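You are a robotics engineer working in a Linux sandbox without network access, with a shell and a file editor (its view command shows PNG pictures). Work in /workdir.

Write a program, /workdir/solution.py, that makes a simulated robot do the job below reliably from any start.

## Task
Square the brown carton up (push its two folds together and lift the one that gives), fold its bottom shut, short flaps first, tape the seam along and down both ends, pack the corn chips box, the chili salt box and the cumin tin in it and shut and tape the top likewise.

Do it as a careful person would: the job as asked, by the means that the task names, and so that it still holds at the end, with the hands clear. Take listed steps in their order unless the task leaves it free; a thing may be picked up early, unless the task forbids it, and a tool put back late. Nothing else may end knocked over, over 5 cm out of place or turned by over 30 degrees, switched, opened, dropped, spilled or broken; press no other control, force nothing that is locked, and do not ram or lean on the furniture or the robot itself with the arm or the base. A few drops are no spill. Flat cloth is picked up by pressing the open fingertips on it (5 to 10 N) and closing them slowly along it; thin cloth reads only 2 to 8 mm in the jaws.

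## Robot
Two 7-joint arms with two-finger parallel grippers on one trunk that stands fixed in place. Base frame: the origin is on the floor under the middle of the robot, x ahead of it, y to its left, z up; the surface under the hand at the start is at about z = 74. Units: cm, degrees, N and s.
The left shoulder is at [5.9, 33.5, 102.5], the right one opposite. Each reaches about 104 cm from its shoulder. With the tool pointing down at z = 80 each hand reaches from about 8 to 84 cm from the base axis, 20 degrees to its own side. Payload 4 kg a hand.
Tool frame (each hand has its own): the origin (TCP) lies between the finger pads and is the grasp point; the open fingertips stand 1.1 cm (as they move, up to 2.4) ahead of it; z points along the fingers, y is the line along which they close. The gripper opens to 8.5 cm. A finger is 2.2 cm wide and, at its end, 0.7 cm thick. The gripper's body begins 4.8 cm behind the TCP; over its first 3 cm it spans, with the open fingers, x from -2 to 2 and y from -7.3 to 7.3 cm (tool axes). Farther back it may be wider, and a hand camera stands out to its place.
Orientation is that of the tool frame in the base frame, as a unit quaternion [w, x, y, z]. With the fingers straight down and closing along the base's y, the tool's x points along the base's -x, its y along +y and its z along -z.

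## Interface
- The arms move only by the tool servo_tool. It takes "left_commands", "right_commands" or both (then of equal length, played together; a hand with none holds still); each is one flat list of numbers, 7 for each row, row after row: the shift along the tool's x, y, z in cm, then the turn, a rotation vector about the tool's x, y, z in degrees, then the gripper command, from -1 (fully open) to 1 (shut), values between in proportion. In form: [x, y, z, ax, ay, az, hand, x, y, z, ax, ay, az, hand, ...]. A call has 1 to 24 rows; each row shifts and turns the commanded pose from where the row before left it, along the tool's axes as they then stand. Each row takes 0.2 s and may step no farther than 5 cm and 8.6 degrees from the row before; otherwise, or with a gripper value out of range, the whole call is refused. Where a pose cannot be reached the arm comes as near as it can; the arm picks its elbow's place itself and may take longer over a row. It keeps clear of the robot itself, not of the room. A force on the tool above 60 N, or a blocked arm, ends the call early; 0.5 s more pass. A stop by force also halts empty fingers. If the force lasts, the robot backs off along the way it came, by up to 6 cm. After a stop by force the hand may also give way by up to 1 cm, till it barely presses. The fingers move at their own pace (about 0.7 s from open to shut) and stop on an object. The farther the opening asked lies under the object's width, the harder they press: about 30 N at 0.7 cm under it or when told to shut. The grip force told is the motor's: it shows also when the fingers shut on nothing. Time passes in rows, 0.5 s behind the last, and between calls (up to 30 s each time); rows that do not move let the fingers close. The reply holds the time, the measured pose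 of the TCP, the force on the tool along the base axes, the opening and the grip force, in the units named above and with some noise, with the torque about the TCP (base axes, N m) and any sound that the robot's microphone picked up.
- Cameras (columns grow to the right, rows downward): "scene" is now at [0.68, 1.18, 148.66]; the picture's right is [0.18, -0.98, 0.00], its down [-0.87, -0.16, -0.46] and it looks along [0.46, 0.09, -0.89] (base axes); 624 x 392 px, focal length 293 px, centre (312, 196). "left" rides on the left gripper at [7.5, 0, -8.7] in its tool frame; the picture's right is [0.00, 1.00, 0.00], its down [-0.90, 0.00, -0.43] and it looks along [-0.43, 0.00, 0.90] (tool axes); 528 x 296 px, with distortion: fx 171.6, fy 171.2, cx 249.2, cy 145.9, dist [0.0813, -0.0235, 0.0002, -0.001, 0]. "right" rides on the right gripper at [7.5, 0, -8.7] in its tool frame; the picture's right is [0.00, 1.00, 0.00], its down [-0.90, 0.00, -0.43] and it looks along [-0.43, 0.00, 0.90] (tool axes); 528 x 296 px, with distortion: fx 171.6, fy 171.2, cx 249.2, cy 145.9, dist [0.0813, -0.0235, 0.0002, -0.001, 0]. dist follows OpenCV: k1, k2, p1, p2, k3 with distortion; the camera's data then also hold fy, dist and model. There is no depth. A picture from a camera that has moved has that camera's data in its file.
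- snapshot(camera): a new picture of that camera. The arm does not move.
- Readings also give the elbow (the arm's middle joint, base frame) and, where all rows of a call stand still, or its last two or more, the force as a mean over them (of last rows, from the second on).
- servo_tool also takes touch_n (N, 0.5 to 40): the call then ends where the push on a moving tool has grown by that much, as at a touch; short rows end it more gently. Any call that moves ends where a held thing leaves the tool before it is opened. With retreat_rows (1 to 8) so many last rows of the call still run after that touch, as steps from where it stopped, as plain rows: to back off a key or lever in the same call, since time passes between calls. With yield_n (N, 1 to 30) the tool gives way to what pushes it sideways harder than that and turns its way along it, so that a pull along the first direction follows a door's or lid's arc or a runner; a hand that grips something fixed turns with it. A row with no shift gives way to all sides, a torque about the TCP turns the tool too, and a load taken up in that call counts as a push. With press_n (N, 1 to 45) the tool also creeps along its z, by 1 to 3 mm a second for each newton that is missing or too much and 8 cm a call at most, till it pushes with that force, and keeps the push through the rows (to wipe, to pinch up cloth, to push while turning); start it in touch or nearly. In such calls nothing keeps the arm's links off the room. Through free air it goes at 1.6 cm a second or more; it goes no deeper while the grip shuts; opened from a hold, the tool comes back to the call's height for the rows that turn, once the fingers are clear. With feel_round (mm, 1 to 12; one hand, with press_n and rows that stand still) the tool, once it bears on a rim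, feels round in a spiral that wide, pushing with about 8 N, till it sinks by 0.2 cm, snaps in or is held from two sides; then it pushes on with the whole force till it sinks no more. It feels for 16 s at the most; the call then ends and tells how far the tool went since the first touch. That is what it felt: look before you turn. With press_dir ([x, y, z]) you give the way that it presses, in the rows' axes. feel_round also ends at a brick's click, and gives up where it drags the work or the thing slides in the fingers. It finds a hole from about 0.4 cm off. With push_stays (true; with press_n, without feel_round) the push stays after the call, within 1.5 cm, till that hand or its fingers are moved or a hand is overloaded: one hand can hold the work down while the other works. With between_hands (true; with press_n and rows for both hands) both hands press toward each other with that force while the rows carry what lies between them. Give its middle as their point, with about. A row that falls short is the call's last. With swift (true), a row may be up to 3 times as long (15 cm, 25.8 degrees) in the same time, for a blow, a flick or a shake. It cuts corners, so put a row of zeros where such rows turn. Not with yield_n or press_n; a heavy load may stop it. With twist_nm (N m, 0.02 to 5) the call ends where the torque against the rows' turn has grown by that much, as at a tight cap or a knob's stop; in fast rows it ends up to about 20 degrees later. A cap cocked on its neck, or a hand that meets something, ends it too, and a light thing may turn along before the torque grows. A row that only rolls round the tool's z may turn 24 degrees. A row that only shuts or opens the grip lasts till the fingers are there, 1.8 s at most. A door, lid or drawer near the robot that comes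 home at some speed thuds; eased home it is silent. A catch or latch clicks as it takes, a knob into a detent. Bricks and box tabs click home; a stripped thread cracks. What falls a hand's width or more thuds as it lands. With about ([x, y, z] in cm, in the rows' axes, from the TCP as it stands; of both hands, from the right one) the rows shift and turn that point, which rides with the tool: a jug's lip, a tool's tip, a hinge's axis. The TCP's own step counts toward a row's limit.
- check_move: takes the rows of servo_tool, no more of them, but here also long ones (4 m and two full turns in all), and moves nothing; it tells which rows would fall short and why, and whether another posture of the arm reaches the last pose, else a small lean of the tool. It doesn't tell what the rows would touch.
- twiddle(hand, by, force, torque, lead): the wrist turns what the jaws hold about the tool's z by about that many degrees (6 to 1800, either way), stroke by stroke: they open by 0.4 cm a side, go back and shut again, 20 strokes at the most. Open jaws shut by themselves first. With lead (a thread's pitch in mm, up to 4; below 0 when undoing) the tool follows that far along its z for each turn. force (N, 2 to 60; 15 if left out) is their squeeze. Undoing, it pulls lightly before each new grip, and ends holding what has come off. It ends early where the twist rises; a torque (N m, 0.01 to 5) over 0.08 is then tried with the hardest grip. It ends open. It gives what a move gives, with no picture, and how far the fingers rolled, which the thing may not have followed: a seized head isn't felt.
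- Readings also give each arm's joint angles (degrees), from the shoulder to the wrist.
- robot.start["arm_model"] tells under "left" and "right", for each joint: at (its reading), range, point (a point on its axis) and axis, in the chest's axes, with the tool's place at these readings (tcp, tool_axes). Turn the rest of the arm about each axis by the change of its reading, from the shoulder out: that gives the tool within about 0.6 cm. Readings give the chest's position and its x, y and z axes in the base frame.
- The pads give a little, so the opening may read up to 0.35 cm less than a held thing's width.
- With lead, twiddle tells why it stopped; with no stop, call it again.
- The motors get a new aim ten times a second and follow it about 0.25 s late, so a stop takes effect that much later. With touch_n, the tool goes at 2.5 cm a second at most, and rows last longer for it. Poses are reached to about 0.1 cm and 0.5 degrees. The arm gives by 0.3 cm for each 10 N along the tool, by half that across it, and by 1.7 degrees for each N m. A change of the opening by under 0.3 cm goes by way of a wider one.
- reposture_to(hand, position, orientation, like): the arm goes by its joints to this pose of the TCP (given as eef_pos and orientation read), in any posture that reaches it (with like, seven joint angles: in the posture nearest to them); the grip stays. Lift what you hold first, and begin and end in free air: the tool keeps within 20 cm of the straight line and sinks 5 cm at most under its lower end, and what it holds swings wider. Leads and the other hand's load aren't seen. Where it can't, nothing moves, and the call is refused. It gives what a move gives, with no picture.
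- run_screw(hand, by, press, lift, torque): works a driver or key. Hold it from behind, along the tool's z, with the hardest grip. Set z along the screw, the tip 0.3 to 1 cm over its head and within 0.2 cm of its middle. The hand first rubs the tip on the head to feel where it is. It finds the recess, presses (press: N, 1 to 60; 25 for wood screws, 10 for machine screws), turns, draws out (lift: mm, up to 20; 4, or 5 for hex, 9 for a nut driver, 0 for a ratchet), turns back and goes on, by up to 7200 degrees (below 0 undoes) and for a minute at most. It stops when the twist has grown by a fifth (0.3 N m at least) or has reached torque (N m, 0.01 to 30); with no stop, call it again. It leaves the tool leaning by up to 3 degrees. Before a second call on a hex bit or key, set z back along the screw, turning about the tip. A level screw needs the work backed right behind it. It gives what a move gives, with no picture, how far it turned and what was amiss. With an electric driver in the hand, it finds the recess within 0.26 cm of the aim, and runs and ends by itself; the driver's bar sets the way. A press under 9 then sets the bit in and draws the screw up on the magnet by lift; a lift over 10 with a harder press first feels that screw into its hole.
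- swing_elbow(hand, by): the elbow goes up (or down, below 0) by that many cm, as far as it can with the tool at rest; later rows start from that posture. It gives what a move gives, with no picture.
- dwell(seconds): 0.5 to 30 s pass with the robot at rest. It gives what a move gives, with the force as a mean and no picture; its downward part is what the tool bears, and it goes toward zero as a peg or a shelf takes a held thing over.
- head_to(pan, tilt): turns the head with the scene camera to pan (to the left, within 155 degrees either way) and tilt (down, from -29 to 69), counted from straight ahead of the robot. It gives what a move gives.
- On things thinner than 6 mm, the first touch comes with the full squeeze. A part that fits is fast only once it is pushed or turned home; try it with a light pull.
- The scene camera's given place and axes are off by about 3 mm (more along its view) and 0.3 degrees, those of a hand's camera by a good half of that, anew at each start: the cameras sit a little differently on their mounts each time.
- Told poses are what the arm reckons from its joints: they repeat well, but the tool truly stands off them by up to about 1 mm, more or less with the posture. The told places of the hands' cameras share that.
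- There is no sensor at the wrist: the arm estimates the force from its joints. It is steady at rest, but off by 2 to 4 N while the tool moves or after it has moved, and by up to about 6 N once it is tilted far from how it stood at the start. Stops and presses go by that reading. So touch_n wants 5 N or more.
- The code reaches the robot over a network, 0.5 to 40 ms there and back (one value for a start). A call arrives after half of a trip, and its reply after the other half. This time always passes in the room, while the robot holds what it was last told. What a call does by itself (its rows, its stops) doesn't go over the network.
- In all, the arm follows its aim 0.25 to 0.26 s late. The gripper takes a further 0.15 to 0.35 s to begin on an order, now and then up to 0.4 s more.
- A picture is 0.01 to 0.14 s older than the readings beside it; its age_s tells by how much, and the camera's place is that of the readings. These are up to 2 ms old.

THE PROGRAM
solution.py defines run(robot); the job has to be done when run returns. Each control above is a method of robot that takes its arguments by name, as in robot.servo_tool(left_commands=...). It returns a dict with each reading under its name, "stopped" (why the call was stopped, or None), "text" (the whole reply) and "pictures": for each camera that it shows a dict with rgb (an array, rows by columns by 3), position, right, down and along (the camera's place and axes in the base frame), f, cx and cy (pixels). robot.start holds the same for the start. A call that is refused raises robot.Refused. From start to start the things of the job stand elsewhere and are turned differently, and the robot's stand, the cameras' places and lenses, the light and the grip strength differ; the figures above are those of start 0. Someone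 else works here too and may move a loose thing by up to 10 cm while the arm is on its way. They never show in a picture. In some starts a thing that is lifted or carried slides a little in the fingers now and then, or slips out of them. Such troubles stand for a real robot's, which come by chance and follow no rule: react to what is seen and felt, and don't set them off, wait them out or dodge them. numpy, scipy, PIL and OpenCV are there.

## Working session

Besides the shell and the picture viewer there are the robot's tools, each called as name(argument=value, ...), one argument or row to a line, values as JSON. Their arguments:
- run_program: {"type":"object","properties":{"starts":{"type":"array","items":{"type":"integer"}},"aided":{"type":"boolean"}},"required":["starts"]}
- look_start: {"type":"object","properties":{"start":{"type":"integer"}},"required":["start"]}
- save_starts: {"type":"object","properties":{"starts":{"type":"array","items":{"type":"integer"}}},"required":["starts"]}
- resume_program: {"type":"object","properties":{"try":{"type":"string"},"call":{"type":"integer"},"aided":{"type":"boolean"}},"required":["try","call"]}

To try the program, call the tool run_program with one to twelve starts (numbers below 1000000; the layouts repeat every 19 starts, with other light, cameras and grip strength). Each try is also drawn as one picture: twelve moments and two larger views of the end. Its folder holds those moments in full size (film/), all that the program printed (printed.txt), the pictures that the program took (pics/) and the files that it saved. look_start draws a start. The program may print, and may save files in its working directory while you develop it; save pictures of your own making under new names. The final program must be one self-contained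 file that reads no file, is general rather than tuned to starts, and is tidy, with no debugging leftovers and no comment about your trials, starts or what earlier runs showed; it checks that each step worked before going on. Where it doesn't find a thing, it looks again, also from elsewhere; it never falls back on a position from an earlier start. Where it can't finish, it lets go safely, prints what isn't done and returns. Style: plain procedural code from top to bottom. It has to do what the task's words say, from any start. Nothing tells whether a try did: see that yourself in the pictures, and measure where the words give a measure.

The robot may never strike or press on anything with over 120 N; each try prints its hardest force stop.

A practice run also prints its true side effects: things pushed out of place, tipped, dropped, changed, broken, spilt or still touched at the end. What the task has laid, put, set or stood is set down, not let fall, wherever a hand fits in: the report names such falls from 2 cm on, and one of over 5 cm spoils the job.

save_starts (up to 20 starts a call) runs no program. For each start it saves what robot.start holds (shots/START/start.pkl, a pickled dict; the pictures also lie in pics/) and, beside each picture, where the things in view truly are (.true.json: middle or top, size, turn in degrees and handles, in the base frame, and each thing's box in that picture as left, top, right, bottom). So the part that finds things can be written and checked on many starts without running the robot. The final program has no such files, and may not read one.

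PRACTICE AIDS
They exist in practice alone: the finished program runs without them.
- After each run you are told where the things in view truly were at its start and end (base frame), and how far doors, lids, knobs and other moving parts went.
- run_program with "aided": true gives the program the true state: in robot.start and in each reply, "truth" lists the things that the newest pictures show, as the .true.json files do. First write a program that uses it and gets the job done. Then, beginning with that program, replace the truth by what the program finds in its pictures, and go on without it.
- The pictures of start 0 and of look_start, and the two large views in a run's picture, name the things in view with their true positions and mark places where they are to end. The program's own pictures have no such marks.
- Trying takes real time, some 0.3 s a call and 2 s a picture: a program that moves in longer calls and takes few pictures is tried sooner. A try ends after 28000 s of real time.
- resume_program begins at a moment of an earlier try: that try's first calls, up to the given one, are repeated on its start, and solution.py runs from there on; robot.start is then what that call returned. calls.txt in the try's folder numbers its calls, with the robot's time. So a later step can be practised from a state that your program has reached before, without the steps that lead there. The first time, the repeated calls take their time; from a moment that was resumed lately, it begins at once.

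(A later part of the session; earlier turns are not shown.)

```bash
cd /workdir && cat src/p2_moves.py
```

```text
# ---------------------------------------------------------------- the things' sizes

END, WALL, FLAP = 11.2, 7.65, 7.6      # from the carton's middle to its end walls and long walls; a flap's length
MIDDLE = {'lying': 7.85, 'bottom': 12.6, 'top': 5.3}   # height of the walls' middle, by the side that is up
CARTON = {'flat': [((-11.2, -12.7, 0), (26.2, 12.7, 1.4))],
          'lying': [((-11.4, -12.7, 0), (11.4, 12.7, 15.7))],
          'bottom': [((-11.4, -7.9, 0), (11.4, 7.9, 25.3))],
          'top': [((-11.4, -7.9, 0), (11.4, 7.9, 18)), ((-11.4, -14.5, 10), (11.4, 14.5, 17))]}
GOODS = {'corn chips box': (12, 5.5, 4), 'chili salt box': (8, 4.8, 3.6), 'cumin tin': (5.2, 5.2, 3.8)}
# where the goods go: across the carton, at what level, and how far off their middle they are held
PACKED = {'corn chips box': (0, 0.4, 2), 'chili salt box': (2.8, 4.4, 0), 'cumin tin': (-4.1, 4.4, 0)}
SPREAD = 58                            # how far the top's long flaps stay bent outward for packing
SLANTS, SAG = (40, 30, 20, 10, 0), 4   # the hand's slant on the gun's handle, best first; the lifted gun's sag
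LEG = 5.0                              # how far the tape runs down each end
FIRST, LAST, CUTTING = -12, -63, -37   # the gun's tilt on the first end, on the last end and for the cut
SHAPES = {'tape gun': [((-1.9, -4.5, 0), (8.9, 6.3, 5.8)), ((8, -6.3, 0), (15.4, 1, 5.8)),
                       ((-15.4, -3, 0), (0, -0.6, 4.5))],
          'leaflet': [((-21, -9.7 + 4.5 * k, 0), (21, 9.7, 9 + 9 * k)) for k in range(3)]}
ROLLER = shift(14.15, -5.05, 2.9)      # the tape gun's roller, in the frame of the lying gun
GUN_BALLS = np.array([(-10.6, 5.9, 0, 5.6), (-1, 0, 0, 1.5), (-4, 1, 1.5, 2), (-4, 1, -1.5, 2),
                      (-23, 3.2, 0, 2), (-28, 3.2, 0, 2)])


# ---------------------------------------------------------------- hand poses, in the frame of the thing worked on

def raised(waypoint, height):
    return shift(0, 0, height) @ waypoint[0], waypoint[1]


def paired(rows):
    """Paths for both hands, from rows of (left waypoint, right waypoint)."""
    return dict(zip(HANDS, map(list, zip(*rows))))


def part(paths, first, last=None):
    return {hand: path[first:last] for hand, path in paths.items()}


def on_flat(side, height, lean):
    """Fingertips on the flat carton, left and right of its middle; leaning toward the robot, they reach farther."""
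    return tool_pose((0, 0, tip_z(4)), (7.5 + 10 * side, -lean / 6, height + 2.4 * sind(lean)),
                     Y * sind(lean) - Z * cosd(lean) - side * X * sind(6), side * X), 4.0


def at_left_fold(along, lean):
    """Both fingertips on the table, against the left fold."""
    return tool_pose((-1.1, 0, tip_z(OPEN)), (along - 11, 0, 0.15 + 2.2 * sind(lean)),
                     X * sind(lean) - Z * cosd(lean), -X), OPEN


def hook(along, height, facing, lean=14):
    """The inside of one fingertip at a spot, with the other finger to the left of it."""
    return tool_pose((0, facing * OPEN / 2, tip_z(OPEN)), (along, 0, height),
                     -Z * cosd(lean) - X * sind(lean), facing * Y), OPEN


def folds_squeezed(facing, angle, squeeze, slide=0, lean=4):
    """The hands at both folds, with the right one lifted by an angle about the bottom wall's right crease."""
    drop = np.clip((angle - 8) / 25, 0, 1.3)
    return (at_left_fold(slide + squeeze, lean),
            hook(11 + slide + 15 * cosd(angle) - squeeze, 0.5 + 15 * sind(angle) - drop, facing))


def corner_hooked(facing, angle, slide, lift=0):
    """One fingertip on top of the opened carton, the other round its upper right crease."""
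    return hook(10.8 + slide + 15 * cosd(angle), 15 * sind(angle) - 1.4 + lift, facing)


def opening_paths(facing):
    """Squeeze the folds, lift the right one, bend the carton past square and let it come back."""
    left, right = folds_squeezed(facing, 0, -1.5)
    away = raised(at_left_fold(1, 15), 14)
    rows = [(raised(left, 7), raised(right, 7)), (left, right)]
    rows += [folds_squeezed(facing, *a) for a in (
        (0, 0.7), (4, 0.7), (4, 2.2), (10, 2.0), (15, 1.4), (20, 0.9), (30, 0.5), (40, 0, 0, 8), (50, 0, 2, 12),
        (60, 0, 6, 18), (70, 0, 10, 25), (80, 0, 13, 32), (90, 0, 14, 36), (98, 0, 14, 36))]
    rows += [(left, corner_hooked(facing, 100, 14)) for left in (rows[-1][0], raised(at_left_fold(11, 36), 1), away)]
    rows += [(away, corner_hooked(facing, angle, 13)) for angle in (108, 116, 124, 131)]
    rows += [(away, corner_hooked(facing, angle, 13, lift))
             for angle, lift in ((120, 0.2), (110, 0.2), (100, 0.4), (90, 1.1), (78, 1.1))]
    return paired(rows + [(away, hook(28, 19, facing, 3))])


def dragging_paths(start, end, lean):
    """Press on the flat carton with both hands and slide it to another place."""
    step, twist = difference(start, end)

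    def press(side, share, height):
        pose, jaws = on_flat(side, height, lean)
        return start @ shift(*step * share) @ turn(twist, share) @ pose, jaws

    return both(press, [(0, 8), (0, 2)] + [(k / 4, 1) for k in range(5)] + [(1, 8)])


def at_end_wall(side, roll, cone, gap, jaws):
    """Both fingertips on an end wall, from the carton's axis; the wrist stands off that axis toward `roll`."""
    up = moved(turn(X, roll), Z)
    camera = 1 if cone < 50 else -1
    return tool_pose((1.1 * camera, 0, tip_z(jaws)), side * (END + 0.2 + gap) * X,
                     -side * X * cosd(cone) - up * sind(cone), camera * up), jaws


def carry_paths(start, end, before, after, angle, roll, cone, lift=1.2):
    """Squeeze the carton's ends, lift it, roll it by an angle about its length and set it down at `end`."""
    step, twist = difference(start, end)
    offset = moved(turn(X, -angle), Z) * (3.0 if angle == 0 else 1.6 * (after == 'top'))
    jaws = 4.0 if angle else 6.0

    def hold(side, share, above, gap, rise=0):
        height = MIDDLE[before] * cosd(angle * share) + MIDDLE[after] * abs(sind(angle * share)) + above
        middle = start @ shift(*step * share + height * Z) @ turn(twist, share) @ turn(X, angle * share)
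        return raised((middle @ shift(*offset) @ at_end_wall(side, roll, cone, gap, jaws)[0], jaws), rise)

    rise = 6 if angle else 11
    return both(hold, [(0, 0, 2.5, rise), (0, 0, 1.5), (0, 0, -0.6)] + [(k / 6, lift, -0.6) for k in range(7)]
                + [(1, 0, -0.6), (1, 0, 1.5), (1, 0, 2.5, rise)])


def at_flap(out, crease, angle, gap, radius, lean, jaws, face=1):
    """Both fingertips on a flap's outer (face 1) or inner (-1) side; at angle 0 the flap stands upright."""
    normal = face * (out * cosd(angle) + Z * sind(angle))
    spot = crease + radius * (Z * cosd(angle) - out * sind(angle)) + (0.2 + gap) * normal
    z, x = -Z * cosd(lean) - out * sind(lean), out * cosd(lean) - Z * sind(lean)
    return tool_pose((0, 0, tip_z(jaws)), spot + 1.1 * abs(x @ normal) * normal, z, x), jaws


def short_flap_paths(up):
    """Bend both short flaps in, well past level, so that they stay level."""
    def push(side, angle, gap=0, rise=0):
        lean = np.interp(angle, (10, 60), (2, 9))
        return raised(at_flap(side * X, side * END * X + (MIDDLE[up] + 4.7) * Z, angle, gap, 6, lean, 5), rise)

    return both(push, [(0, 2.5, 5), (0, 2.5)] + [(a,) for a in np.linspace(0, 152, 11)]
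                + [(a,) for a in np.linspace(135, 70, 5)] + [(70, 0, 9)])


def long_flap_paths(up):
    """Press both long flaps shut."""
    def push(side, angle, gap=0, rise=0):
        lean = np.interp(angle, (10, 70), (2, 22))
        return raised(at_flap(side * Y, side * WALL * Y + (MIDDLE[up] + 5.1) * Z, angle, gap, 5.5, lean, 8), rise)

    spread = SPREAD * (up == 'top')
    out = 3 + spread / 10
    return both(push, [(-spread, out, 7 + spread / 10), (-spread, out)] + [(a,) for a in np.linspace(-spread, 96, 10)]
                + [(a,) for a in (75, 55, 35)] + [(35, 0, 8)])


def spreading_paths():
    """Bend both long flaps of the top outward, to let a hand in."""
    def push(side, angle, gap=0, rise=0):
        return raised(at_flap(side * Y, side * WALL * Y + (MIDDLE['top'] + 5.1) * Z, angle, gap, 6, 12, 8, -1), rise)

    return both(push, [(0, 1.3, 7), (0, 1.3)] + [(a,) for a in np.linspace(0, -100, 8)] + [(-70,), (-45,), (-45, 0, 8)])


def gun_grip(slant):
    """The tool's pose on the gun's handle, in the roller's frame."""
    return tool_pose(np.zeros(3), (-19, 3.25, 0.3), X * sind(slant) - Z * cosd(slant), X)


def roller_at(along, height, tilt):
    """The roller's frame over the seam; at tilt 0 the gun hangs straight down from its handle."""
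    return tool_pose(np.zeros(3), (along, 0, height), Y, X * sind(tilt) - Z * cosd(tilt))


def on_lid(along, height, lean):
    """The open fingertips on both long flaps, astride the seam."""
    out = X * cosd(35) - Y * sind(35)
    return tool_pose((1.1 * np.sign(lean), 0, tip_z(OPEN)), (along, 0, height),
                     -Z * cosd(lean) - out * sind(lean), out), OPEN


def beside_lid(along, height, lean):
    pose, jaws = on_lid(along, height, lean)
    return shift(0, -16, 8) @ pose, jaws


def taping_paths(up, grip):
    """An outline of the taping: the left hand holds the flaps ahead of the gun, then behind it."""
    lid = MIDDLE[up] + 5.3
    ahead, behind = (6, lid, 15), (-6, lid, -10)
    left = ([raised(on_lid(*ahead), 9)] + [on_lid(*ahead)] * 4 + [raised(on_lid(*ahead), 4)]
            + [beside_lid(*ahead), beside_lid(*behind), raised(on_lid(*behind), 4)]
            + [on_lid(*behind)] * 5 + [raised(on_lid(*behind), 9)])
    right = ([(-17, -3, FIRST), (-14.5, -LEG, FIRST), (-12, -LEG, FIRST), (-12, 1.5, FIRST)] + [(-5, 1, FIRST)] * 3
             + [(8, 1, CUTTING)] * 3 + [(12, 1, LAST), (12, -LEG, LAST), (12, -LEG, CUTTING), (15, -LEG, CUTTING),
                                        (17, -3, CUTTING)])
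    return {'left': left, 'right': [(roller_at(x, lid + z, tilt) @ grip, 0.0) for x, z, tilt in right]}


def gun_paths(frame, grip, jaws):
    return {'right': [raised((frame @ ROLLER @ grip, jaws), height) for height in (9, 0, 14)]}


def moving_path(name, start, end, clearing, spin, facing, way):
    """Take one of the goods from above, carry it at some height and set it down."""
    _, breadth, height = S.size[name]
    jaws = breadth + 2

    def grasp(at, side):
        return at @ tool_pose(np.zeros(3), (-side * PACKED[name][2], 0, height - 1.2), -Z, side * X)

    pick, place = grasp(start @ turn(Z, spin), 1), grasp(end, facing)
    high, over = (shift(0, 0, TABLE_Z + clearing - pose[2, 3]) @ pose for pose in (pick, place))
    angle = wrap(yaw_of(over) - yaw_of(high))
    angle -= 360 * np.sign(angle) * way
    between = [shift(*(over - high)[:3, 3] * k / 3) @ high @ turn(Z, -angle * k / 3) for k in range(4)]
    return ([raised((pick, jaws), 11), (pick, jaws)] + [(pose, 0.0) for pose in [pick, *between, place]]
            + [(place, breadth + 1.2), (over, breadth + 1.2)])
```

```bash
cd /workdir && cat src/p5_steps.py
```

```text
# ---------------------------------------------------------------- handling

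def approach(name, options, skip=()):
    """Bring the hands to the start of the best of the paths made for a thing's place, and look again.

    Returns those paths for the place where the thing is then seen.
    """
    for _ in range(4):
        before = dict(S.where)
        chosen = best_plan(options(S.where[name]), [name, *skip])
        if not chosen:
            raise Failed(f'the arms cannot work on the {name} where it is')
        take_up(chosen)
        if S.held['right'] == 'tape gun':
            look_at_grip()
        locate(name)
        paths = options(S.where[name]).get(chosen.key)
        if (paths and all(alike(before[n], S.where[n], 2, 10) for n in before)
                and all(alike(a[0], b[0], 3, 10) for hand in paths for a, b in zip(paths[hand], chosen.paths[hand]))):
            return paths
    raise Failed(f'the {name} does not stay in its place')


def forces():
    return {hand: force(hand) for hand in HANDS}


def pushes(zero):
    """How hard each hand pushes, counted from an earlier reading."""
    return [np.linalg.norm(force(hand) - zero[hand]) for hand in HANDS]


def feel(hand, waypoint_at, depths, wanted, direction):
    """Press step by step in a direction until the push has grown by so much; returns the depth."""
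    go({hand: [waypoint_at(depths[0])]}, 0.5, 3)
    zero = force(hand)
    for depth in depths[1:]:
        go({hand: [waypoint_at(depth)]}, 0.3, 3)
        if (zero - force(hand)) @ direction >= wanted:
            return depth
    raise Failed(f'the {hand} hand does not meet what it should')


def pick_up(name, hand, path, size):
    """Go down with the open hand, shut it on a thing that is so wide, and lift that to the path's end."""
    descend({hand: path[:2]})
    go({hand: [(path[1][0], 0)]}, rest=6)
    if abs(width(hand) - size) > 0.6:
        raise Failed(f'the {name} is not between the fingers')
    S.held[hand] = name
    del S.where[name]
    go({hand: [(path[-1][0], 0)]}, 1.0, 2)


def set_down(hand, pose, jaws, firmly, deepest=1.3):
    """Lower what a hand holds to about a pose until it stands, open the hand and lift it."""
    descend({hand: [raised((pose, 0), 2.4)]})
    depth = feel(hand, lambda d: raised((pose, 0), -d), np.arange(-2.4, deepest, 0.3), firmly, -Z)
    empty(hand)
    go({hand: [raised((pose, jaws), -depth)]}, rest=5)
    go({hand: [raised((pose, jaws), 12)]}, 1.0)


def let_go(hand):
    """Lower what a hand holds until it stands on something, and open the hand."""
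    held = S.goal[hand]
    feel(hand, lambda d: raised(held, -d), np.arange(0, held[0][2, 3] - TABLE_Z, 0.4), 6, -Z)
    empty(hand)
    go({hand: [(aim(hand), 7)]}, rest=5)


def withdraw():
    """Open the hands that hold nothing, back both out of whatever they touch, and lift them."""
    for hand in HANDS:
        pose, jaws = S.goal[hand]
        jaws = 7 if jaws == 0 and not S.held[hand] else jaws
        back = pose @ shift(0, 0, -2.5)
        rise = np.clip(TABLE_Z + 30 - back[2, 3], 0, 16)
        if rise or jaws != S.goal[hand][1]:
            try:
                go({hand: [(pose, jaws)] * 5 + [(back, jaws), raised((back, jaws), rise)]}, 1.0)
            except Failed as trouble:
                print(f'lifting the {hand} hand: {trouble}')


# ---------------------------------------------------------------- the goods

def move_good(name, options, carton=None):
    """Take one of the goods along one of the paths and set it down; if that fails, put it back."""
    (hand, path), = approach(name, options, ['carton'] if carton is not None else []).items()
    start, carton = S.where[name], carton if carton is None else S.where['carton']
    S.handled.add(name)
    pick_up(name, hand, path[:4], S.size[name][1])
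    try:
        go({hand: path[4:7]}, 1.5, 2)
        correction = np.eye(4)
        if carton is not None:
            locate('carton')
            correction = S.where['carton'] @ np.linalg.inv(carton)
        over, place = (correction @ pose for pose, _ in path[6:8])
        go({hand: [(over, 0)]}, 1.0)
        set_down(hand, place, path[8][1], 4, 1.3 if carton is None else 1.3 + PACKED[name][1])
        go({hand: [(over, path[8][1])]}, 1.5)
    except Failed:
        if S.held[hand]:
            go({hand: [raised(S.goal[hand], path[6][0][2, 3] - aim(hand)[2, 3]), *path[5:2:-1]]}, 1.0)
            set_down(hand, path[2][0], path[1][1], 4)
            S.where[name] = start
        raise


def set_aside(name, carton):
    """Move one of the goods away from a place that the carton needs; tells whether there was another spot for it."""
    if S.stance != 'flat' and not moving_options(name, S.where[name], S.where[name], 15):
        frame = choose_place_apart(name)
        if frame is not None:
            slide(frame)
    spot = choose_spot(name, carton)
    if spot is not None:
        move_good(name, lambda frame: moving_options(name, frame, spot, 15))
        S.where[name] = spot
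        locate(name)
    return spot is not None


def make_way(choose):
    """A place for the carton; goods that leave no room for one are set aside first, the nearest first."""
    frame, goods = choose(), [name for name in GOODS if name in S.where]
    while frame is None:
        with supposing(where={name: pose for name, pose in S.where.items() if name not in GOODS}):
            wanted = choose()
        if wanted is not None:
            goods.sort(key=lambda name: apart(S.where[name], wanted)[0])
        shifted = wanted is not None and next((name for name in goods if set_aside(name, wanted)), None)
        if not shifted:
            raise Failed('there is no place to work on the carton')
        goods.remove(shifted)
        frame = choose()
    return frame


def pack(name):
    if name in S.packed:
        return
    if mark_of(best_plan(packing_options(name, S.where[name], S.where['carton']), [name, 'carton'], GOOD)) < 0.15:
        slide(make_way(lambda: choose_packing_place([name])))
    move_good(name, lambda frame: packing_options(name, frame, S.where['carton']), S.where['carton'])
    if not find(name, look(S.where['carton']), in_carton(name)):
        raise Failed(f'the {name} is not to be seen in the carton')


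# ---------------------------------------------------------------- the tape gun

def take_gun(slant):
    path = approach('tape gun', lambda frame: {0: gun_paths(frame, gun_grip(slant), 5.5)})['right']
    S.home = S.where['tape gun'] if S.home is None else S.home
    S.slant, S.grip = slant, gun_grip(slant + SAG + 0.6 * (SLANTS[0] - slant))
    pick_up('tape gun', 'right', path, 2.2)
    look_at_grip()


def lay_gun(frame):
    chosen = gun_plan(frame, S.slant + SAG, 0)
    if not chosen:
        raise Failed('the tape gun cannot be laid down')
    take_up(chosen)
    set_down('right', chosen.paths['right'][1][0], 5.5, 6)
    S.where['tape gun'] = frame
    locate('tape gun')


def put_gun_aside():
    if S.held['right'] == 'tape gun':
        lay_gun(choose_gun_place(S.slant + SAG))


def move_gun(end):
    """Take the gun at a slant that the arm can hold both here and there, and lay it there."""
    start = S.where['tape gun']
    if not alike(start, end):
        take_gun(max(SLANTS, key=lambda slant: min(GOOD, mark_of(gun_plan(start, slant)), mark_of(gun_plan(end, slant + SAG)))))
        lay_gun(end)


def fetch_gun():
    if mark_of(gun_plan(S.where['tape gun'], SLANTS[0])) < 0.25:
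        move_gun(choose_gun_place())
    take_gun(SLANTS[0])


def return_gun():
    """Lay the gun back where it was found, with a new grip if the arm needs one for that."""
    if S.held['right'] == 'tape gun':
        frame = first_good([S.home @ turn(Z, angle) for angle in (0, 6, -6, 12, -12)],
                           lambda frame: [gun_plan(frame, S.slant + SAG, 0)], least=0.25)
        lay_gun(choose_gun_place(S.slant + SAG) if frame is None else frame)
    for _ in range(3):
        if S.home is not None and 'tape gun' not in S.where:
            break
        if S.home is None or alike(S.where['tape gun'], S.home, 3, 20):
            return
        move_gun(S.home)
    raise Failed('the tape gun is not at its place')


# ---------------------------------------------------------------- the carton

def make_room():
    """Slide the flat carton to where the hands fit beside its folds."""
    end = choose_flat_place(0.5)
    if end is None:
        move_gun(choose_gun_place())
        end = make_way(lambda: choose_flat_place(0.1))
    paths = approach('carton', lambda frame: dragging_options(frame, end))
    descend(part(paths, 0, 2))
    for hand, path in paths.items():
        depth = feel(hand, lambda d: raised(path[2], -d), np.arange(-0.75, 1, 0.25), 6, -Z)
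        paths[hand] = [raised(waypoint, -depth) for waypoint in path]
    S.hoped = [('flat', end)]
    go(part(paths, 2, -1), 0.8)
    go(part(paths, -1), 1.5)
    locate('carton')


def square_up():
    if S.stance != 'flat':
        return
    for least in (0.45, 0.05):
        if mark_of(best_plan(opening_options(S.where['carton']), ['carton'])) < least:
            make_room()
    paths = approach('carton', opening_options)
    descend(part(paths, 0, 2))
    zero = forces()
    go(part(paths, 2, 3), 0.4)
    go(part(paths, 3, 5), 0.2, 2)
    if min(pushes(zero)) < 8:
        raise Failed('the folds are not between the hands')
    S.hoped = [('lying', S.where['carton'] @ shift(11.3, 0, 0))]
    for first, last, step in ((5, 9, 0.5), (9, 16, 0.8), (16, 17, 0.3), (17, 19, 2), (19, 23, 0.8)):
        go(part(paths, first, last), step)
    wait(20)
    go(part(paths, 23), 0.7)
    locate('carton')
    if S.stance != 'lying':
        raise Failed('the carton is still flat')


def carry(options, stance, end=None):
    """Take the carton between both hands along one of the paths, and set it down."""
    paths = approach('carton', options)
    descend(part(paths, 0, 2))
    zero = forces()
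    go(part(paths, 2, 3), 0.4, 2)
    if min(pushes(zero)) < 3:
        raise Failed('the carton is not between the hands')
    end = S.where['carton'] if end is None else end
    S.hoped = [(stance, end)]
    go(part(paths, 3, -3), 1.2)
    go(part(paths, -3, -2), 0.3, 1)
    go(part(paths, -2, -1), 0.6)
    go(part(paths, -1), 2)
    locate('carton')
    if S.stance != stance or not alike(S.where['carton'], end, 4, 10):
        raise Failed('the carton has not gone with the hands')


def slide(end):
    if not alike(S.where['carton'], end, 0.7, 2):
        carry(lambda frame: sliding_options(frame, end, S.stance), S.stance, end)


def turn_up(side):
    """Roll the carton by quarter turns about its length, until its bottom or its top is up."""
    put_gun_aside()
    order, angle = (['top', 'lying', 'bottom'], -90) if side == 'bottom' else (['bottom', 'lying', 'top'], 90)
    order = order[order.index(S.stance):]
    rolls = [(before, after, angle) for before, after in zip(order, order[1:])]
    if rolls:
        slide(make_way(lambda: choose_rolling_place(rolls)))
    for roll in rolls:
        carry(lambda frame: rolling_options(frame, *roll), roll[1])


def bend(paths, deepest, seconds, long, expected, least):
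    """Push two flaps along the paths, hold them at the deepest waypoint, let them go and see where they stay."""
    paths = approach('carton', lambda frame: {0: placed(frame, paths)})
    descend(part(paths, 0, 2))
    zero = forces()
    flaps = [(S.stance, long, spin) for spin in (0, 180)]
    S.flaps.update(dict.fromkeys(flaps, expected))
    for i in range(2, deepest + 1):
        go(part(paths, i, i + 1), 1.0)
        if max(pushes(zero)) > 14:
            break
    wait(seconds)
    go(part(paths, deepest + 1, -1), 1.0)
    go(part(paths, -1), 2)
    views = unblocked(locate('carton'), 'carton')
    if min(flap_angle(views, flap) / least for flap in flaps) < 1:
        raise Failed('the flaps do not stay as they were bent')


def stand_for_sealing(enough):
    if min(map(mark_of, sealing_plans(S.where['carton']))) < enough:
        slide(make_way(choose_sealing_place))


def fold_short_flaps():
    stand_for_sealing(GOOD)
    bend(short_flap_paths(S.stance), 12, 18, 0, 92, 60)


def fold_long_flaps():
    stand_for_sealing(0.1)
    bend(long_flap_paths(S.stance), 11, 15, 1, 52, 30)


def spread_flaps():
    slide(make_way(lambda: choose_packing_place(list(GOODS))))
    bend(spreading_paths(), 9, 10, 1, -48, -20)


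# ---------------------------------------------------------------- taping
# The arm gives like a spring, so the roller presses when it is told to be a little inside the card.

def lid():
    return S.where['carton'] @ shift(0, 0, MIDDLE[S.stance] + 5.3)


def gun_at(along, height, tilt):
    return lid() @ roller_at(along, height, tilt) @ S.grip, 0.0


def roll(*places, step=0.5):
    go({'right': [gun_at(*place) for place in places]}, step, 2)


def roller():
    """Where the roller is: along the seam, and above the lid."""
    return (np.linalg.inv(lid()) @ pose_of('right') @ np.linalg.inv(S.grip))[[0, 2], 3]


def roll_on_top(alongs, tilts):
    for along, tilt in zip(alongs, tilts):
        roll((along, roller()[1] - 0.05 - sind(tilt + 10) ** 2, tilt))


def left_at(make, along, height, lean):
    pose, jaws = make(along, height, lean)
    return lid() @ pose, jaws


def hold_lid(along, lean):
    go({'left': [left_at(on_lid, along, 5.5, lean)]}, 1.5)
    feel('left', lambda d: left_at(on_lid, along, -d, lean), [-5.5, *np.arange(0.5, 2.6, 0.3)], 19, -Z)


def heard(sound):
    return any(sound in line for line in S.heard)


def stick_tape():
    """Press the tape's end on the first end wall; it is heard unrolling once it holds. Returns how far in that was."""
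    for nudge in (0, 0.9, -1.8):
        S.grip, S.heard = shift(0, 0, nudge) @ S.grip, []
        roll((-14.5, -LEG, FIRST), step=1.5)
        first = feel('right', lambda d: gun_at(d, -LEG, FIRST), np.arange(-14, -8.5, 0.25), 8.5, lid()[:3, 0])
        roll((first, 1 - LEG, FIRST), step=0.4)
        if heard('rip'):
            return first
    roll((-17, -3, FIRST), step=1.5)
    raise Failed('the tape does not stick')


def tape_along_seam(first):
    """Roll up the first end and over the lid, while the left hand holds the flaps ahead of the gun, then behind it."""
    start = roller()[0]
    roll((first, 0, FIRST), step=0.4)
    roll((first, 1.7, FIRST), (start + 2, 1.8, FIRST), step=0.3)
    top = -feel('right', lambda d: gun_at(start + 2, -d, FIRST), np.arange(-1.8, 0.5, 0.12), 8, -Z)
    roll((-5, top, FIRST))
    go({'left': [left_at(on_lid, 6, 4, 15)]}, 0.7)
    go({'left': [left_at(beside_lid, 6, 0, 15), left_at(beside_lid, -6, 0, -10)]})
    roll_on_top(np.linspace(-3, 7, 6), np.linspace(FIRST - 4, CUTTING, 6))
    hold_lid(-6, -10)
    roll_on_top(np.linspace(7.5, start + 21.5, 5), np.linspace(CUTTING - 5, LAST, 5))
    return start + 22


def tape_round_edge(along):
    """Roll off the lid: outward while the card holds the roller back, downward while it does not."""
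    height = roller()[1] - 0.7
    while along < 16:
        roll((along, height, LAST))
        if np.any(roller() - (along, height) > (0.7, 0.2)):
            along += 0.25
        elif height > -0.8:
            height -= 0.35
        else:
            return
    raise Failed('the roller does not come to the end of the carton')


def tape_down_and_cut():
    """Roll down the last end, and tilt the gun until its blade cuts the tape."""
    for height in np.linspace(-1.4, -LEG, 5):
        last = roller()[0] - 0.55
        roll((last, height, LAST), step=0.4)
    S.heard = []
    for tilt in range(-49, -24, 3):
        roll((last, -LEG, tilt))
        if heard('snap'):
            roll((last + 3.5, -LEG, tilt))
            roll((17, -3, CUTTING), step=1.5)
            return
    raise Failed('the tape is not cut')


def tape():
    stand_for_sealing(0.1)
    with supposing(liked=next(sealing_plans(S.where['carton'])).starts[0]):
        fetch_gun()
    approach('carton', lambda frame: {0: placed(frame, taping_paths(S.stance, S.grip))})
    hold_lid(6, 15)
    tape_round_edge(tape_along_seam(stick_tape()))
    S.taped.add(S.stance)
    S.flaps.update({(S.stance, long, spin): 90 for long in (0, 1) for spin in (0, 180)})
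    tape_down_and_cut()
    go({'left': [left_at(on_lid, -6, 9, -10)]}, 1.0)
    if match(tape_model(), look(lid()), lid()[None], 0.3)[0][0] <= 0:
        raise Failed('there is no tape on the seam')


# ---------------------------------------------------------------- the job

def begin(robot):
    S.robot, S.last, S.pan = robot, robot.start, robot.start['head pan, tilt'][0]
    S.usual = {camera: usual_tones(picture['rgb']) for camera, picture in robot.start['pictures'].items()}
    S.arm = {hand: read_arm(hand, robot.start) for hand in HANDS}
    S.goal = {hand: (pose_of(hand), OPEN) for hand in HANDS}
    S.held, S.load = dict.fromkeys(HANDS), dict.fromkeys(HANDS, NO_LOAD)
    S.where, S.shape, S.size, S.table, S.home = {}, dict(SHAPES), dict(GOODS), None, None
    S.stance, S.hoped, S.heard, S.liked = 'flat', [], [], {}
    S.flaps = {(end, long, spin): 0 for end in ('bottom', 'top') for long in (0, 1) for spin in (0, 180)}
    S.taped, S.packed, S.handled = set(), set(), set()
    S.head_errors, S.random = [np.zeros(3)], np.random.default_rng(1)


def start_over():
    for hand in HANDS:
        if S.held[hand] in GOODS:
            let_go(hand)
    withdraw()
    survey()
    put_gun_aside()


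def clear_hands():
    for hand in HANDS:
        if S.held[hand]:
            let_go(hand)
    withdraw()
    for hand in HANDS:
        park(hand)


def attempt(what, step, tries=4):
    """Do a step; after a failure, take the hands away, look at everything anew and do it again."""
    for count in range(tries):
        try:
            if count:
                start_over()
            step()
            return True
        except (Failed, S.robot.Refused) as trouble:
            print(f'{what}: {trouble}')
    return False


def job():
    steps = [('find the things', start_over), ('square the carton up', square_up)]
    for side in ('bottom', 'top'):
        steps += [(f'turn the {side} up', partial(turn_up, side))]
        if side == 'top':
            steps += [('spread the flaps', spread_flaps)] + [(f'pack the {name}', partial(pack, name)) for name in GOODS]
        steps += [(f'fold the short {side} flaps', fold_short_flaps), (f'fold the long {side} flaps', fold_long_flaps),
                  (f'tape the {side}', tape)]
    return steps


def run(robot):
    begin(robot)
    steps = job()
    while steps and attempt(*steps[0]):
        steps.pop(0)
    if steps:
        attempt('lift the hands', withdraw, 1)
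    steps += [step for step in (('put the tape gun back', return_gun), ('clear the hands', clear_hands)) if not attempt(*step)]
    print('Not done: ' + '; '.join(what for what, _ in steps) if steps else 'The carton is packed and taped shut.')
```

```bash
cd /workdir && cat src/p4_places.py src/p3z_finding.py
```

```text
# ---------------------------------------------------------------- choosing where to work

def patch(low, high, height=3):
    """Points all over a rectangle, a little above the table."""
    xs, ys = (np.linspace(a, b, 2 + int((b - a) / 2.5)) for a, b in zip(low[:2], high))
    return np.array([(x, y, height) for x in xs for y in ys])


def spare(frame, points, skip='carton'):
    """How far points of a frame stay from the other things."""
    return box_gap(moved(frame, points), 0, [skip])


def free_way(start, end, points):
    """Whether points of the carton come no nearer than 1 cm to another thing on its way."""
    step, twist = difference(start, end)
    least = min(1.0, spare(start, points) - 0.2)
    return all(spare(start @ shift(*step * k / 8) @ turn(twist, k / 8), points) > least for k in range(1, 9))


def inside_table(frame, points):
    """How far points of a frame stay from the table's front edge and its left edge."""
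    return moved(np.linalg.inv(S.table) @ frame, points)[:, :2].min()


@contextmanager
def supposing(**changes):
    """Plan for a while as if things were otherwise."""
    before = {key: getattr(S, key) for key in changes}
    vars(S).update(changes)
    try:
        yield
    finally:
        vars(S).update(before)


def grown(boxes, margin):
    return [(np.subtract(low, (margin, margin, 0)), np.add(high, (margin, margin, 0))) for low, high in boxes]


def carton_at(frame):
    """Suppose that the carton stands at a place, give or take a little."""
    return supposing(where={**S.where, 'carton': frame}, shape={**S.shape, 'carton': grown(CARTON[S.stance], 1.4)})


def footprint(margin, height=3):
    return patch(*grown(CARTON[S.stance], margin)[0], height)


def plan_with(load, paths, skip):
    """Plan as if the right hand held this load."""
    with supposing(load={**S.load, 'right': load}):
        return plan(paths, skip)


def gun_balls(grip):
    return np.column_stack([moved(np.linalg.inv(grip), GUN_BALLS[:, :3]), GUN_BALLS[:, 3]])


def opening_options(frame):
    return {facing: placed(frame, opening_paths(facing)) for facing in (-1, 1)}


def dragging_options(start, end):
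    return {lean: dragging_paths(start, end, lean) for lean in (0, 25)}


def rolling_options(frame, before, after, angle):
    return {(roll, cone): carry_paths(frame, frame, before, after, angle, -np.sign(angle) * roll, cone)
            for cone in (28, 38) for roll in (55, 35, 20, 70)}


def sliding_options(start, end, up):
    lift = 1.2 if free_way(start, end, footprint(0.6)) else 7
    return {(roll, cone): carry_paths(start, end, up, up, 0, roll, cone, lift)
            for cone in (80, 86) for roll in (0, -15, 15)}


def moving_options(name, start, end, clearing):
    """Ways to move one of the goods in which the hand fits beside it."""
    spins = range(0, 360, 45 if S.size[name] == GOODS['cumin tin'] else 180)
    paths = {(hand, spin, facing, way): moving_path(name, start, end, clearing, spin, facing, way)
             for hand in HANDS for way in (0, 1) for spin in spins for facing in (1, -1)}
    return {key: {key[0]: path} for key, path in paths.items()
            if min(hand_room(raised(path[1], height), [name]) for height in (0, 4, 8)) > 0}


def packing_options(name, start, carton):
    return moving_options(name, start, carton @ shift(0, *PACKED[name][:2]) @ turn(Z, 90), 23.5)


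def grid(xs, ys, yaws, wanted):
    """Frames on the table, the most like the wanted (x, y, yaw) first."""
    places = sorted(((x, y, yaw) for x in xs for y in ys for yaw in yaws),
                    key=lambda place: np.linalg.norm(np.subtract(place, wanted) * (1, 0.7, 0.4)))
    return [on_table(*place) for place in places]


def first_good(frames, plans, most=40, least=0.1):
    """The first frame whose plans are all good; failing that, the best of the first few, or None."""
    best, best_mark = None, least
    for count, frame in enumerate(frames):
        mark = 1
        for found in plans(frame):
            mark = min(mark, mark_of(found))
            if mark <= best_mark:
                break
        if mark > best_mark:
            best, best_mark = frame, mark
        if best_mark >= GOOD or count >= (5 * most if best is None else most):
            break
    return best


def choose_flat_place(least):
    """The nearest place to which the flat carton can be slid so that the hands fit beside its folds."""
    start = S.where['carton']
    area = footprint(0)
    beside = np.array([(-14, y, 3) for y in (-5, 0, 5)] + [(x, y, 4) for x in (28, 31) for y in (-2, 2)])
    places = []
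    for dx in range(-18, 13, 3):
        for dy in range(-14, 15, 2):
            for angle in range(-30, 31, 6):
                frame = shift(dx, dy, 0) @ start @ shift(7.5, 0, 0) @ turn(Z, angle) @ shift(-7.5, 0, 0)
                room = spare(frame, np.vstack([area, beside]))
                if room > 1 and inside_table(frame, [(-11, -9, 0), (26, -9, 0)]) > 0:
                    cost = np.hypot(dx, dy) + abs(angle) / 5 + abs(wrap(yaw_of(frame) + 92)) / 4 - 4 * min(room, 3)
                    places.append((cost, frame))

    def plans(frame):
        yield best_plan(opening_options(frame), ['carton'], GOOD)
        yield best_plan(dragging_options(start, frame), ['carton'], GOOD)

    return first_good((frame for _, frame in sorted(places, key=lambda place: place[0])
                       if free_way(start, frame, area)), plans, 20, least)


def carton_places(frames, room):
    """Those frames where the carton stands on the table, clear of the things by some room, and can be carried to."""
    body = patch((-11.4, -8), (11.4, 8))
    return (frame for frame in frames
            if inside_table(frame, [(-11.4, 0, 0), (11.4, 0, 0)]) > -1.5 and inside_table(frame, body) > -4.5
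            and spare(frame, room) > 1 and free_way(S.where['carton'], frame, footprint(0, 7)))


def way_to(frame):
    if frame is not S.where['carton']:
        yield best_plan(sliding_options(S.where['carton'], frame, S.stance), ['carton'], GOOD)


def sealing_plans(frame):
    grip = gun_grip(SLANTS[0] + SAG)
    yield plan_with(gun_balls(grip), placed(frame, taping_paths(S.stance, grip)), ['carton', 'tape gun'])
    for paths in (short_flap_paths, long_flap_paths):
        yield plan_with(NO_LOAD, placed(frame, paths(S.stance)), ['carton'])


def choose_sealing_place():
    """Where both arms can fold and tape."""
    frames = [S.where['carton']] + grid(range(34, 52, 2), range(-27, 4, 3), range(-145, -114, 5), (41, -15, -130))
    return first_good(carton_places(frames, footprint(1)), lambda frame: chain(sealing_plans(frame), way_to(frame)), 60, 0.3)


def choose_rolling_place(rolls):
    """Where both arms can roll the carton."""
    def plans(frame):
        for roll in reversed(rolls):
            yield best_plan(rolling_options(frame, *roll), ['carton'], GOOD)

    frames = [S.where['carton']] + grid(range(36, 68, 3), range(-33, 4, 3), range(-102, -70, 6), (42, -19, -96))
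    return first_good(carton_places(frames, patch((-16, -14), (16, 14))), lambda frame: chain(plans(frame), way_to(frame)))


def choose_packing_place(names):
    """Where the top flaps can be spread and a hand can bring these goods."""
    names = [name for name in names if name in S.where]

    def plans(frame):
        with carton_at(frame):
            options = {name: packing_options(name, S.where.pop(name), frame) for name in names}
        if not all(options.values()):
            yield None
        for count, name in enumerate(names, 1):
            yield best_plan(options[name], [*names[:count], 'carton'], GOOD)
        yield plan(placed(frame, spreading_paths()), ['carton'])

    frames = grid(range(32, 60, 3), range(-33, 1, 3), range(-150, -79, 10), (39, -16, -125))
    return first_good(carton_places(frames, footprint(1)), lambda frame: chain(plans(frame), way_to(frame)))


def choose_place_apart(name):
    """The nearest place for the carton that leaves a hand room beside one of the goods."""
    def plans(frame):
        with carton_at(frame):
            room = moving_options(name, S.where[name], S.where[name], 15)
        return way_to(frame) if room else [None]

    x, y, yaw = *S.where['carton'][:2, 3], yaw_of(S.where['carton'])
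    steps = np.arange(-12, 13, 3)
    return first_good(carton_places(grid(x + steps, y + steps, yaw + 3 * steps[3:6], (x, y, yaw)), footprint(1)), plans)


def choose_spot(name, carton):
    """Where one of the goods is out of the way of the carton, here and at its next place."""
    start, around = S.where[name], patch(*S.shape[name][0])
    needed = moved(carton, footprint(0))

    def room(frame):
        return min(8, spare(frame, around, name), ball_gap(needed, np.zeros(len(needed)), moved(frame, around), 0))

    frames = [frame for frame in grid(range(26, 74, 2), range(-50, 36, 2), (0, 45, 90, 135), (50, 20, 0))
              if inside_table(frame, around) > 2.5 and room(frame) > 3.5]
    return first_good(sorted(frames, key=lambda frame: -room(frame) // 1.5),
                      lambda frame: [best_plan(moving_options(name, start, frame, 15), [name], GOOD)], 15)


def gun_plan(frame, slant, jaws=5.5):
    return plan_with(NO_LOAD, gun_paths(frame, gun_grip(slant), jaws), ['tape gun'])


def choose_gun_place(slant=SLANTS[0]):
    """Where the gun is easy to take, and out of the arms' way while they turn the carton."""
    area = patch((-15.4, -6.3), (15.4, 6.3))
    frames = [frame for frame in grid(range(38, 100, 4), range(-78, -30, 4), range(-15, 61, 15), (54, -72, 15))
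              if inside_table(frame, area) > 4 and spare(frame, area, 'tape gun') > 12]
    frame = first_good(frames, lambda frame: [gun_plan(frame, slant)])
    return S.where.get('tape gun', S.home) if frame is None else frame


# ---------------------------------------------------------------- finding the things

def settle(name, form, frame):
    """Note how a thing stands, and where."""
    S.where[name] = frame
    if name == 'carton':
        S.stance, S.shape[name] = form, CARTON[form]
    elif name in GOODS:
        S.size[name], S.shape[name] = form, [((-form[0] / 2, -form[1] / 2, 0), (form[0] / 2, form[1] / 2, form[2]))]


def take_view(camera):
    """A new view; the head camera's place is corrected by what the hands' cameras have shown."""
    picture = S.robot.snapshot(camera=camera)['pictures'][camera]
    error = np.median(S.head_errors, axis=0) * (camera == 'scene')
    view = view_of(camera, {**picture, 'position': picture['position'] + moved(turn(Z, S.pan), error)})
    view.pan, view.error = S.pan, error
    return view


def turn_head(pan):
    S.pan, S.last = pan, S.robot.head_to(pan=float(pan), tilt=55)


def look(frame):
    """Views of a place, from the head and from the hands that are near it."""
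    pan = np.degrees(np.arctan2(frame[1, 3], frame[0, 3]))
    if abs(pan - S.pan) > 25:
        turn_head(pan)
    return [take_view('scene')] + [take_view(hand) for hand in HANDS if apart(aim(hand), frame)[0] < 42]


def shows_paint(name, model, views, pose):
    """Whether the pictures show the colour of one of the goods where it should be."""
    own = model.samples[(model.samples[:, 6] == PAINT[name]) & (model.samples[:, 7] > 0)]
    score, seen = match(model_of(model.boxes, own), views, pose[None], 0.3)
    return score[0] > -0.15 * seen[0]


def sighting(name, views, guesses):
    """The best match for a thing near any of the guesses (form, pose, cm, degrees); None if it is a poor one."""
    views = unblocked(views, name)
    found, form = max(((search(model_for(name, form), views, pose, reach, 0 if form == GOODS['cumin tin'] else swing), form)
                       for form, pose, reach, swing in guesses), key=lambda pair: pair[0].certainty)
    found.form, model = form, model_for(name, form)
    if name in GOODS and not shows_paint(name, model, views, found.pose):
        return None
    close = refine(model, [view for view in views if view.close], found.pose, 0.4, (0, 1))
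    if close.seen > 60 and close.quality > 0.24:
        found.pose, found.quality = close.pose, close.quality
        for view in views:
            far = None if view.close else refine(model, [view], close.pose, 0.8, (0, 1))
            if far and far.seen > 80 and far.quality > 0.3:
                S.head_errors.append(view.error + moved(turn(Z, -view.pan), (close.pose - far.pose)[:3, 3]))
    return found if found.quality > 0.17 else None


def forms_of(name):
    """One of the goods stands upright, unless it has fallen on its side."""
    length, breadth, height = GOODS[name]
    return [(length, breadth, height)] + [(length, height, breadth)] * (name in S.handled)


def nearby(name):
    """Guesses for a thing near its last place; the carton may also be as the last move should have left it."""
    if name in GOODS:
        return [(form, S.where[name], 13, 90) for form in forms_of(name)]
    return [(form, pose, 13, 30) for form, pose in [(form_of(name), S.where[name])] + S.hoped * (name == 'carton')]


def anywhere(name):
    """Guesses for a thing all over the table."""
    if name in GOODS:
        return [(form, on_table(60, -15, 0), 45, 90) for form in forms_of(name)]
    if name in S.where:
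        return [(form, pose, 40, 90) for form, pose, _, _ in nearby(name)]
    return [(form_of(name), on_table(62, -24, -90), 58, 180 if name == 'tape gun' else 90)]


def in_carton(name):
    """Guesses for one of the goods on the carton's floor, or on another of the goods."""
    return [(form, S.where['carton'] @ shift(0, 0, level) @ turn(Z, 90), 8, 90)
            for form in forms_of(name) for level in (0.4, 4.4)[:1 + len(S.packed)]]


def find(name, views, guesses):
    """Search for a thing and note where it is; tells whether it was found."""
    found = sighting(name, views, guesses)
    if found and found.pose[2, 3] > TABLE_Z + 0.2:
        S.packed.add(name)
        S.where.pop(name, None)
    elif found:
        settle(name, found.form, found.pose)
        S.hoped = [] if name == 'carton' else S.hoped
    return bool(found)


def locate(name):
    """Look where a thing is now, and whether any of the others has been moved."""
    views = look(S.where[name])
    if not find(name, views, nearby(name)):
        raise Failed(f'the {name} is not to be seen at its place')
    for neighbour in [n for n in S.where if n != name]:
        still = refine(model_for(neighbour), unblocked(views, neighbour), S.where[neighbour], 0.4)
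        if still.seen > 25 and still.quality < 0.12:
            found = sighting(neighbour, views, nearby(neighbour))
            if found and found.quality > 0.25:
                settle(neighbour, found.form, found.pose)
    return views


def lookouts():
    """Views from ever more places: with the hands aside, with the head turned, with a hand over the table."""
    for hand in HANDS:
        park(hand)
    views = [take_view(hand) for hand in HANDS]
    for pans in ((-35, 0), (30, -65)):
        for pan in pans:
            turn_head(pan)
            views.append(take_view('scene'))
        yield views
    for hand, x, y in (('left', 45, 10), ('left', 42, -16), ('right', 52, -50), ('right', 58, -22)):
        chosen = best_plan({yaw: {hand: [(tool_pose(np.zeros(3), (x, y, 108), -Z, turn(Z, yaw)[:3, 0]), S.goal[hand][1])]}
                            for yaw in (180, 90, 270, 0)})
        if chosen:
            take_up(chosen)
            yield look(on_table(x, y, 0))
    for hand in HANDS:
        park(hand)


def survey():
    """Find every thing anew that is neither held nor packed; a hidden one counts as where it was last seen."""
    missing = [name for name in ('leaflet', 'tape gun', 'carton', *GOODS) if name not in {*S.packed, *S.held.values()}]
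    for views in lookouts():
        for name in list(missing):
            inside = in_carton(name) if name in S.handled and S.stance == 'top' else []
            if name in S.where and find(name, views, nearby(name) + inside) or find(name, views, anywhere(name) + inside):
                missing.remove(name)
        if S.table is None:
            found = search(table_model(), unblocked([v for v in views if not v.close], None), on_table(28, 15, -80), 30, 60)
            S.table = found.pose if found.quality > 0.3 else None
        if S.table is not None and not missing:
            return
    missing = [name for name in missing if name not in (*S.where, 'leaflet')] + ['table'] * (S.table is None)
    if missing:
        raise Failed('cannot find the ' + ' or the '.join(missing))


def look_at_grip():
    """Measure how the tape gun sits in the right hand."""
    S.load['right'] = NO_LOAD
    view = take_view('right')
    gun = pose_of('right') @ np.linalg.inv(ROLLER @ S.grip)
    found = max((refine(gun_model(), [view], gun, step, (0, 2, 4, 5), (-4.85, -1.8, 3.2)) for step in (0.8, 1.6, 3.2)),
                key=lambda found: found.certainty)
    if found.quality > 0.4:
        S.grip = np.linalg.inv(found.pose @ ROLLER) @ pose_of('right')
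    S.load['right'] = gun_balls(S.grip)
    if found.quality <= 0.4:
        raise Failed('the tape gun does not sit well in the hand')
```

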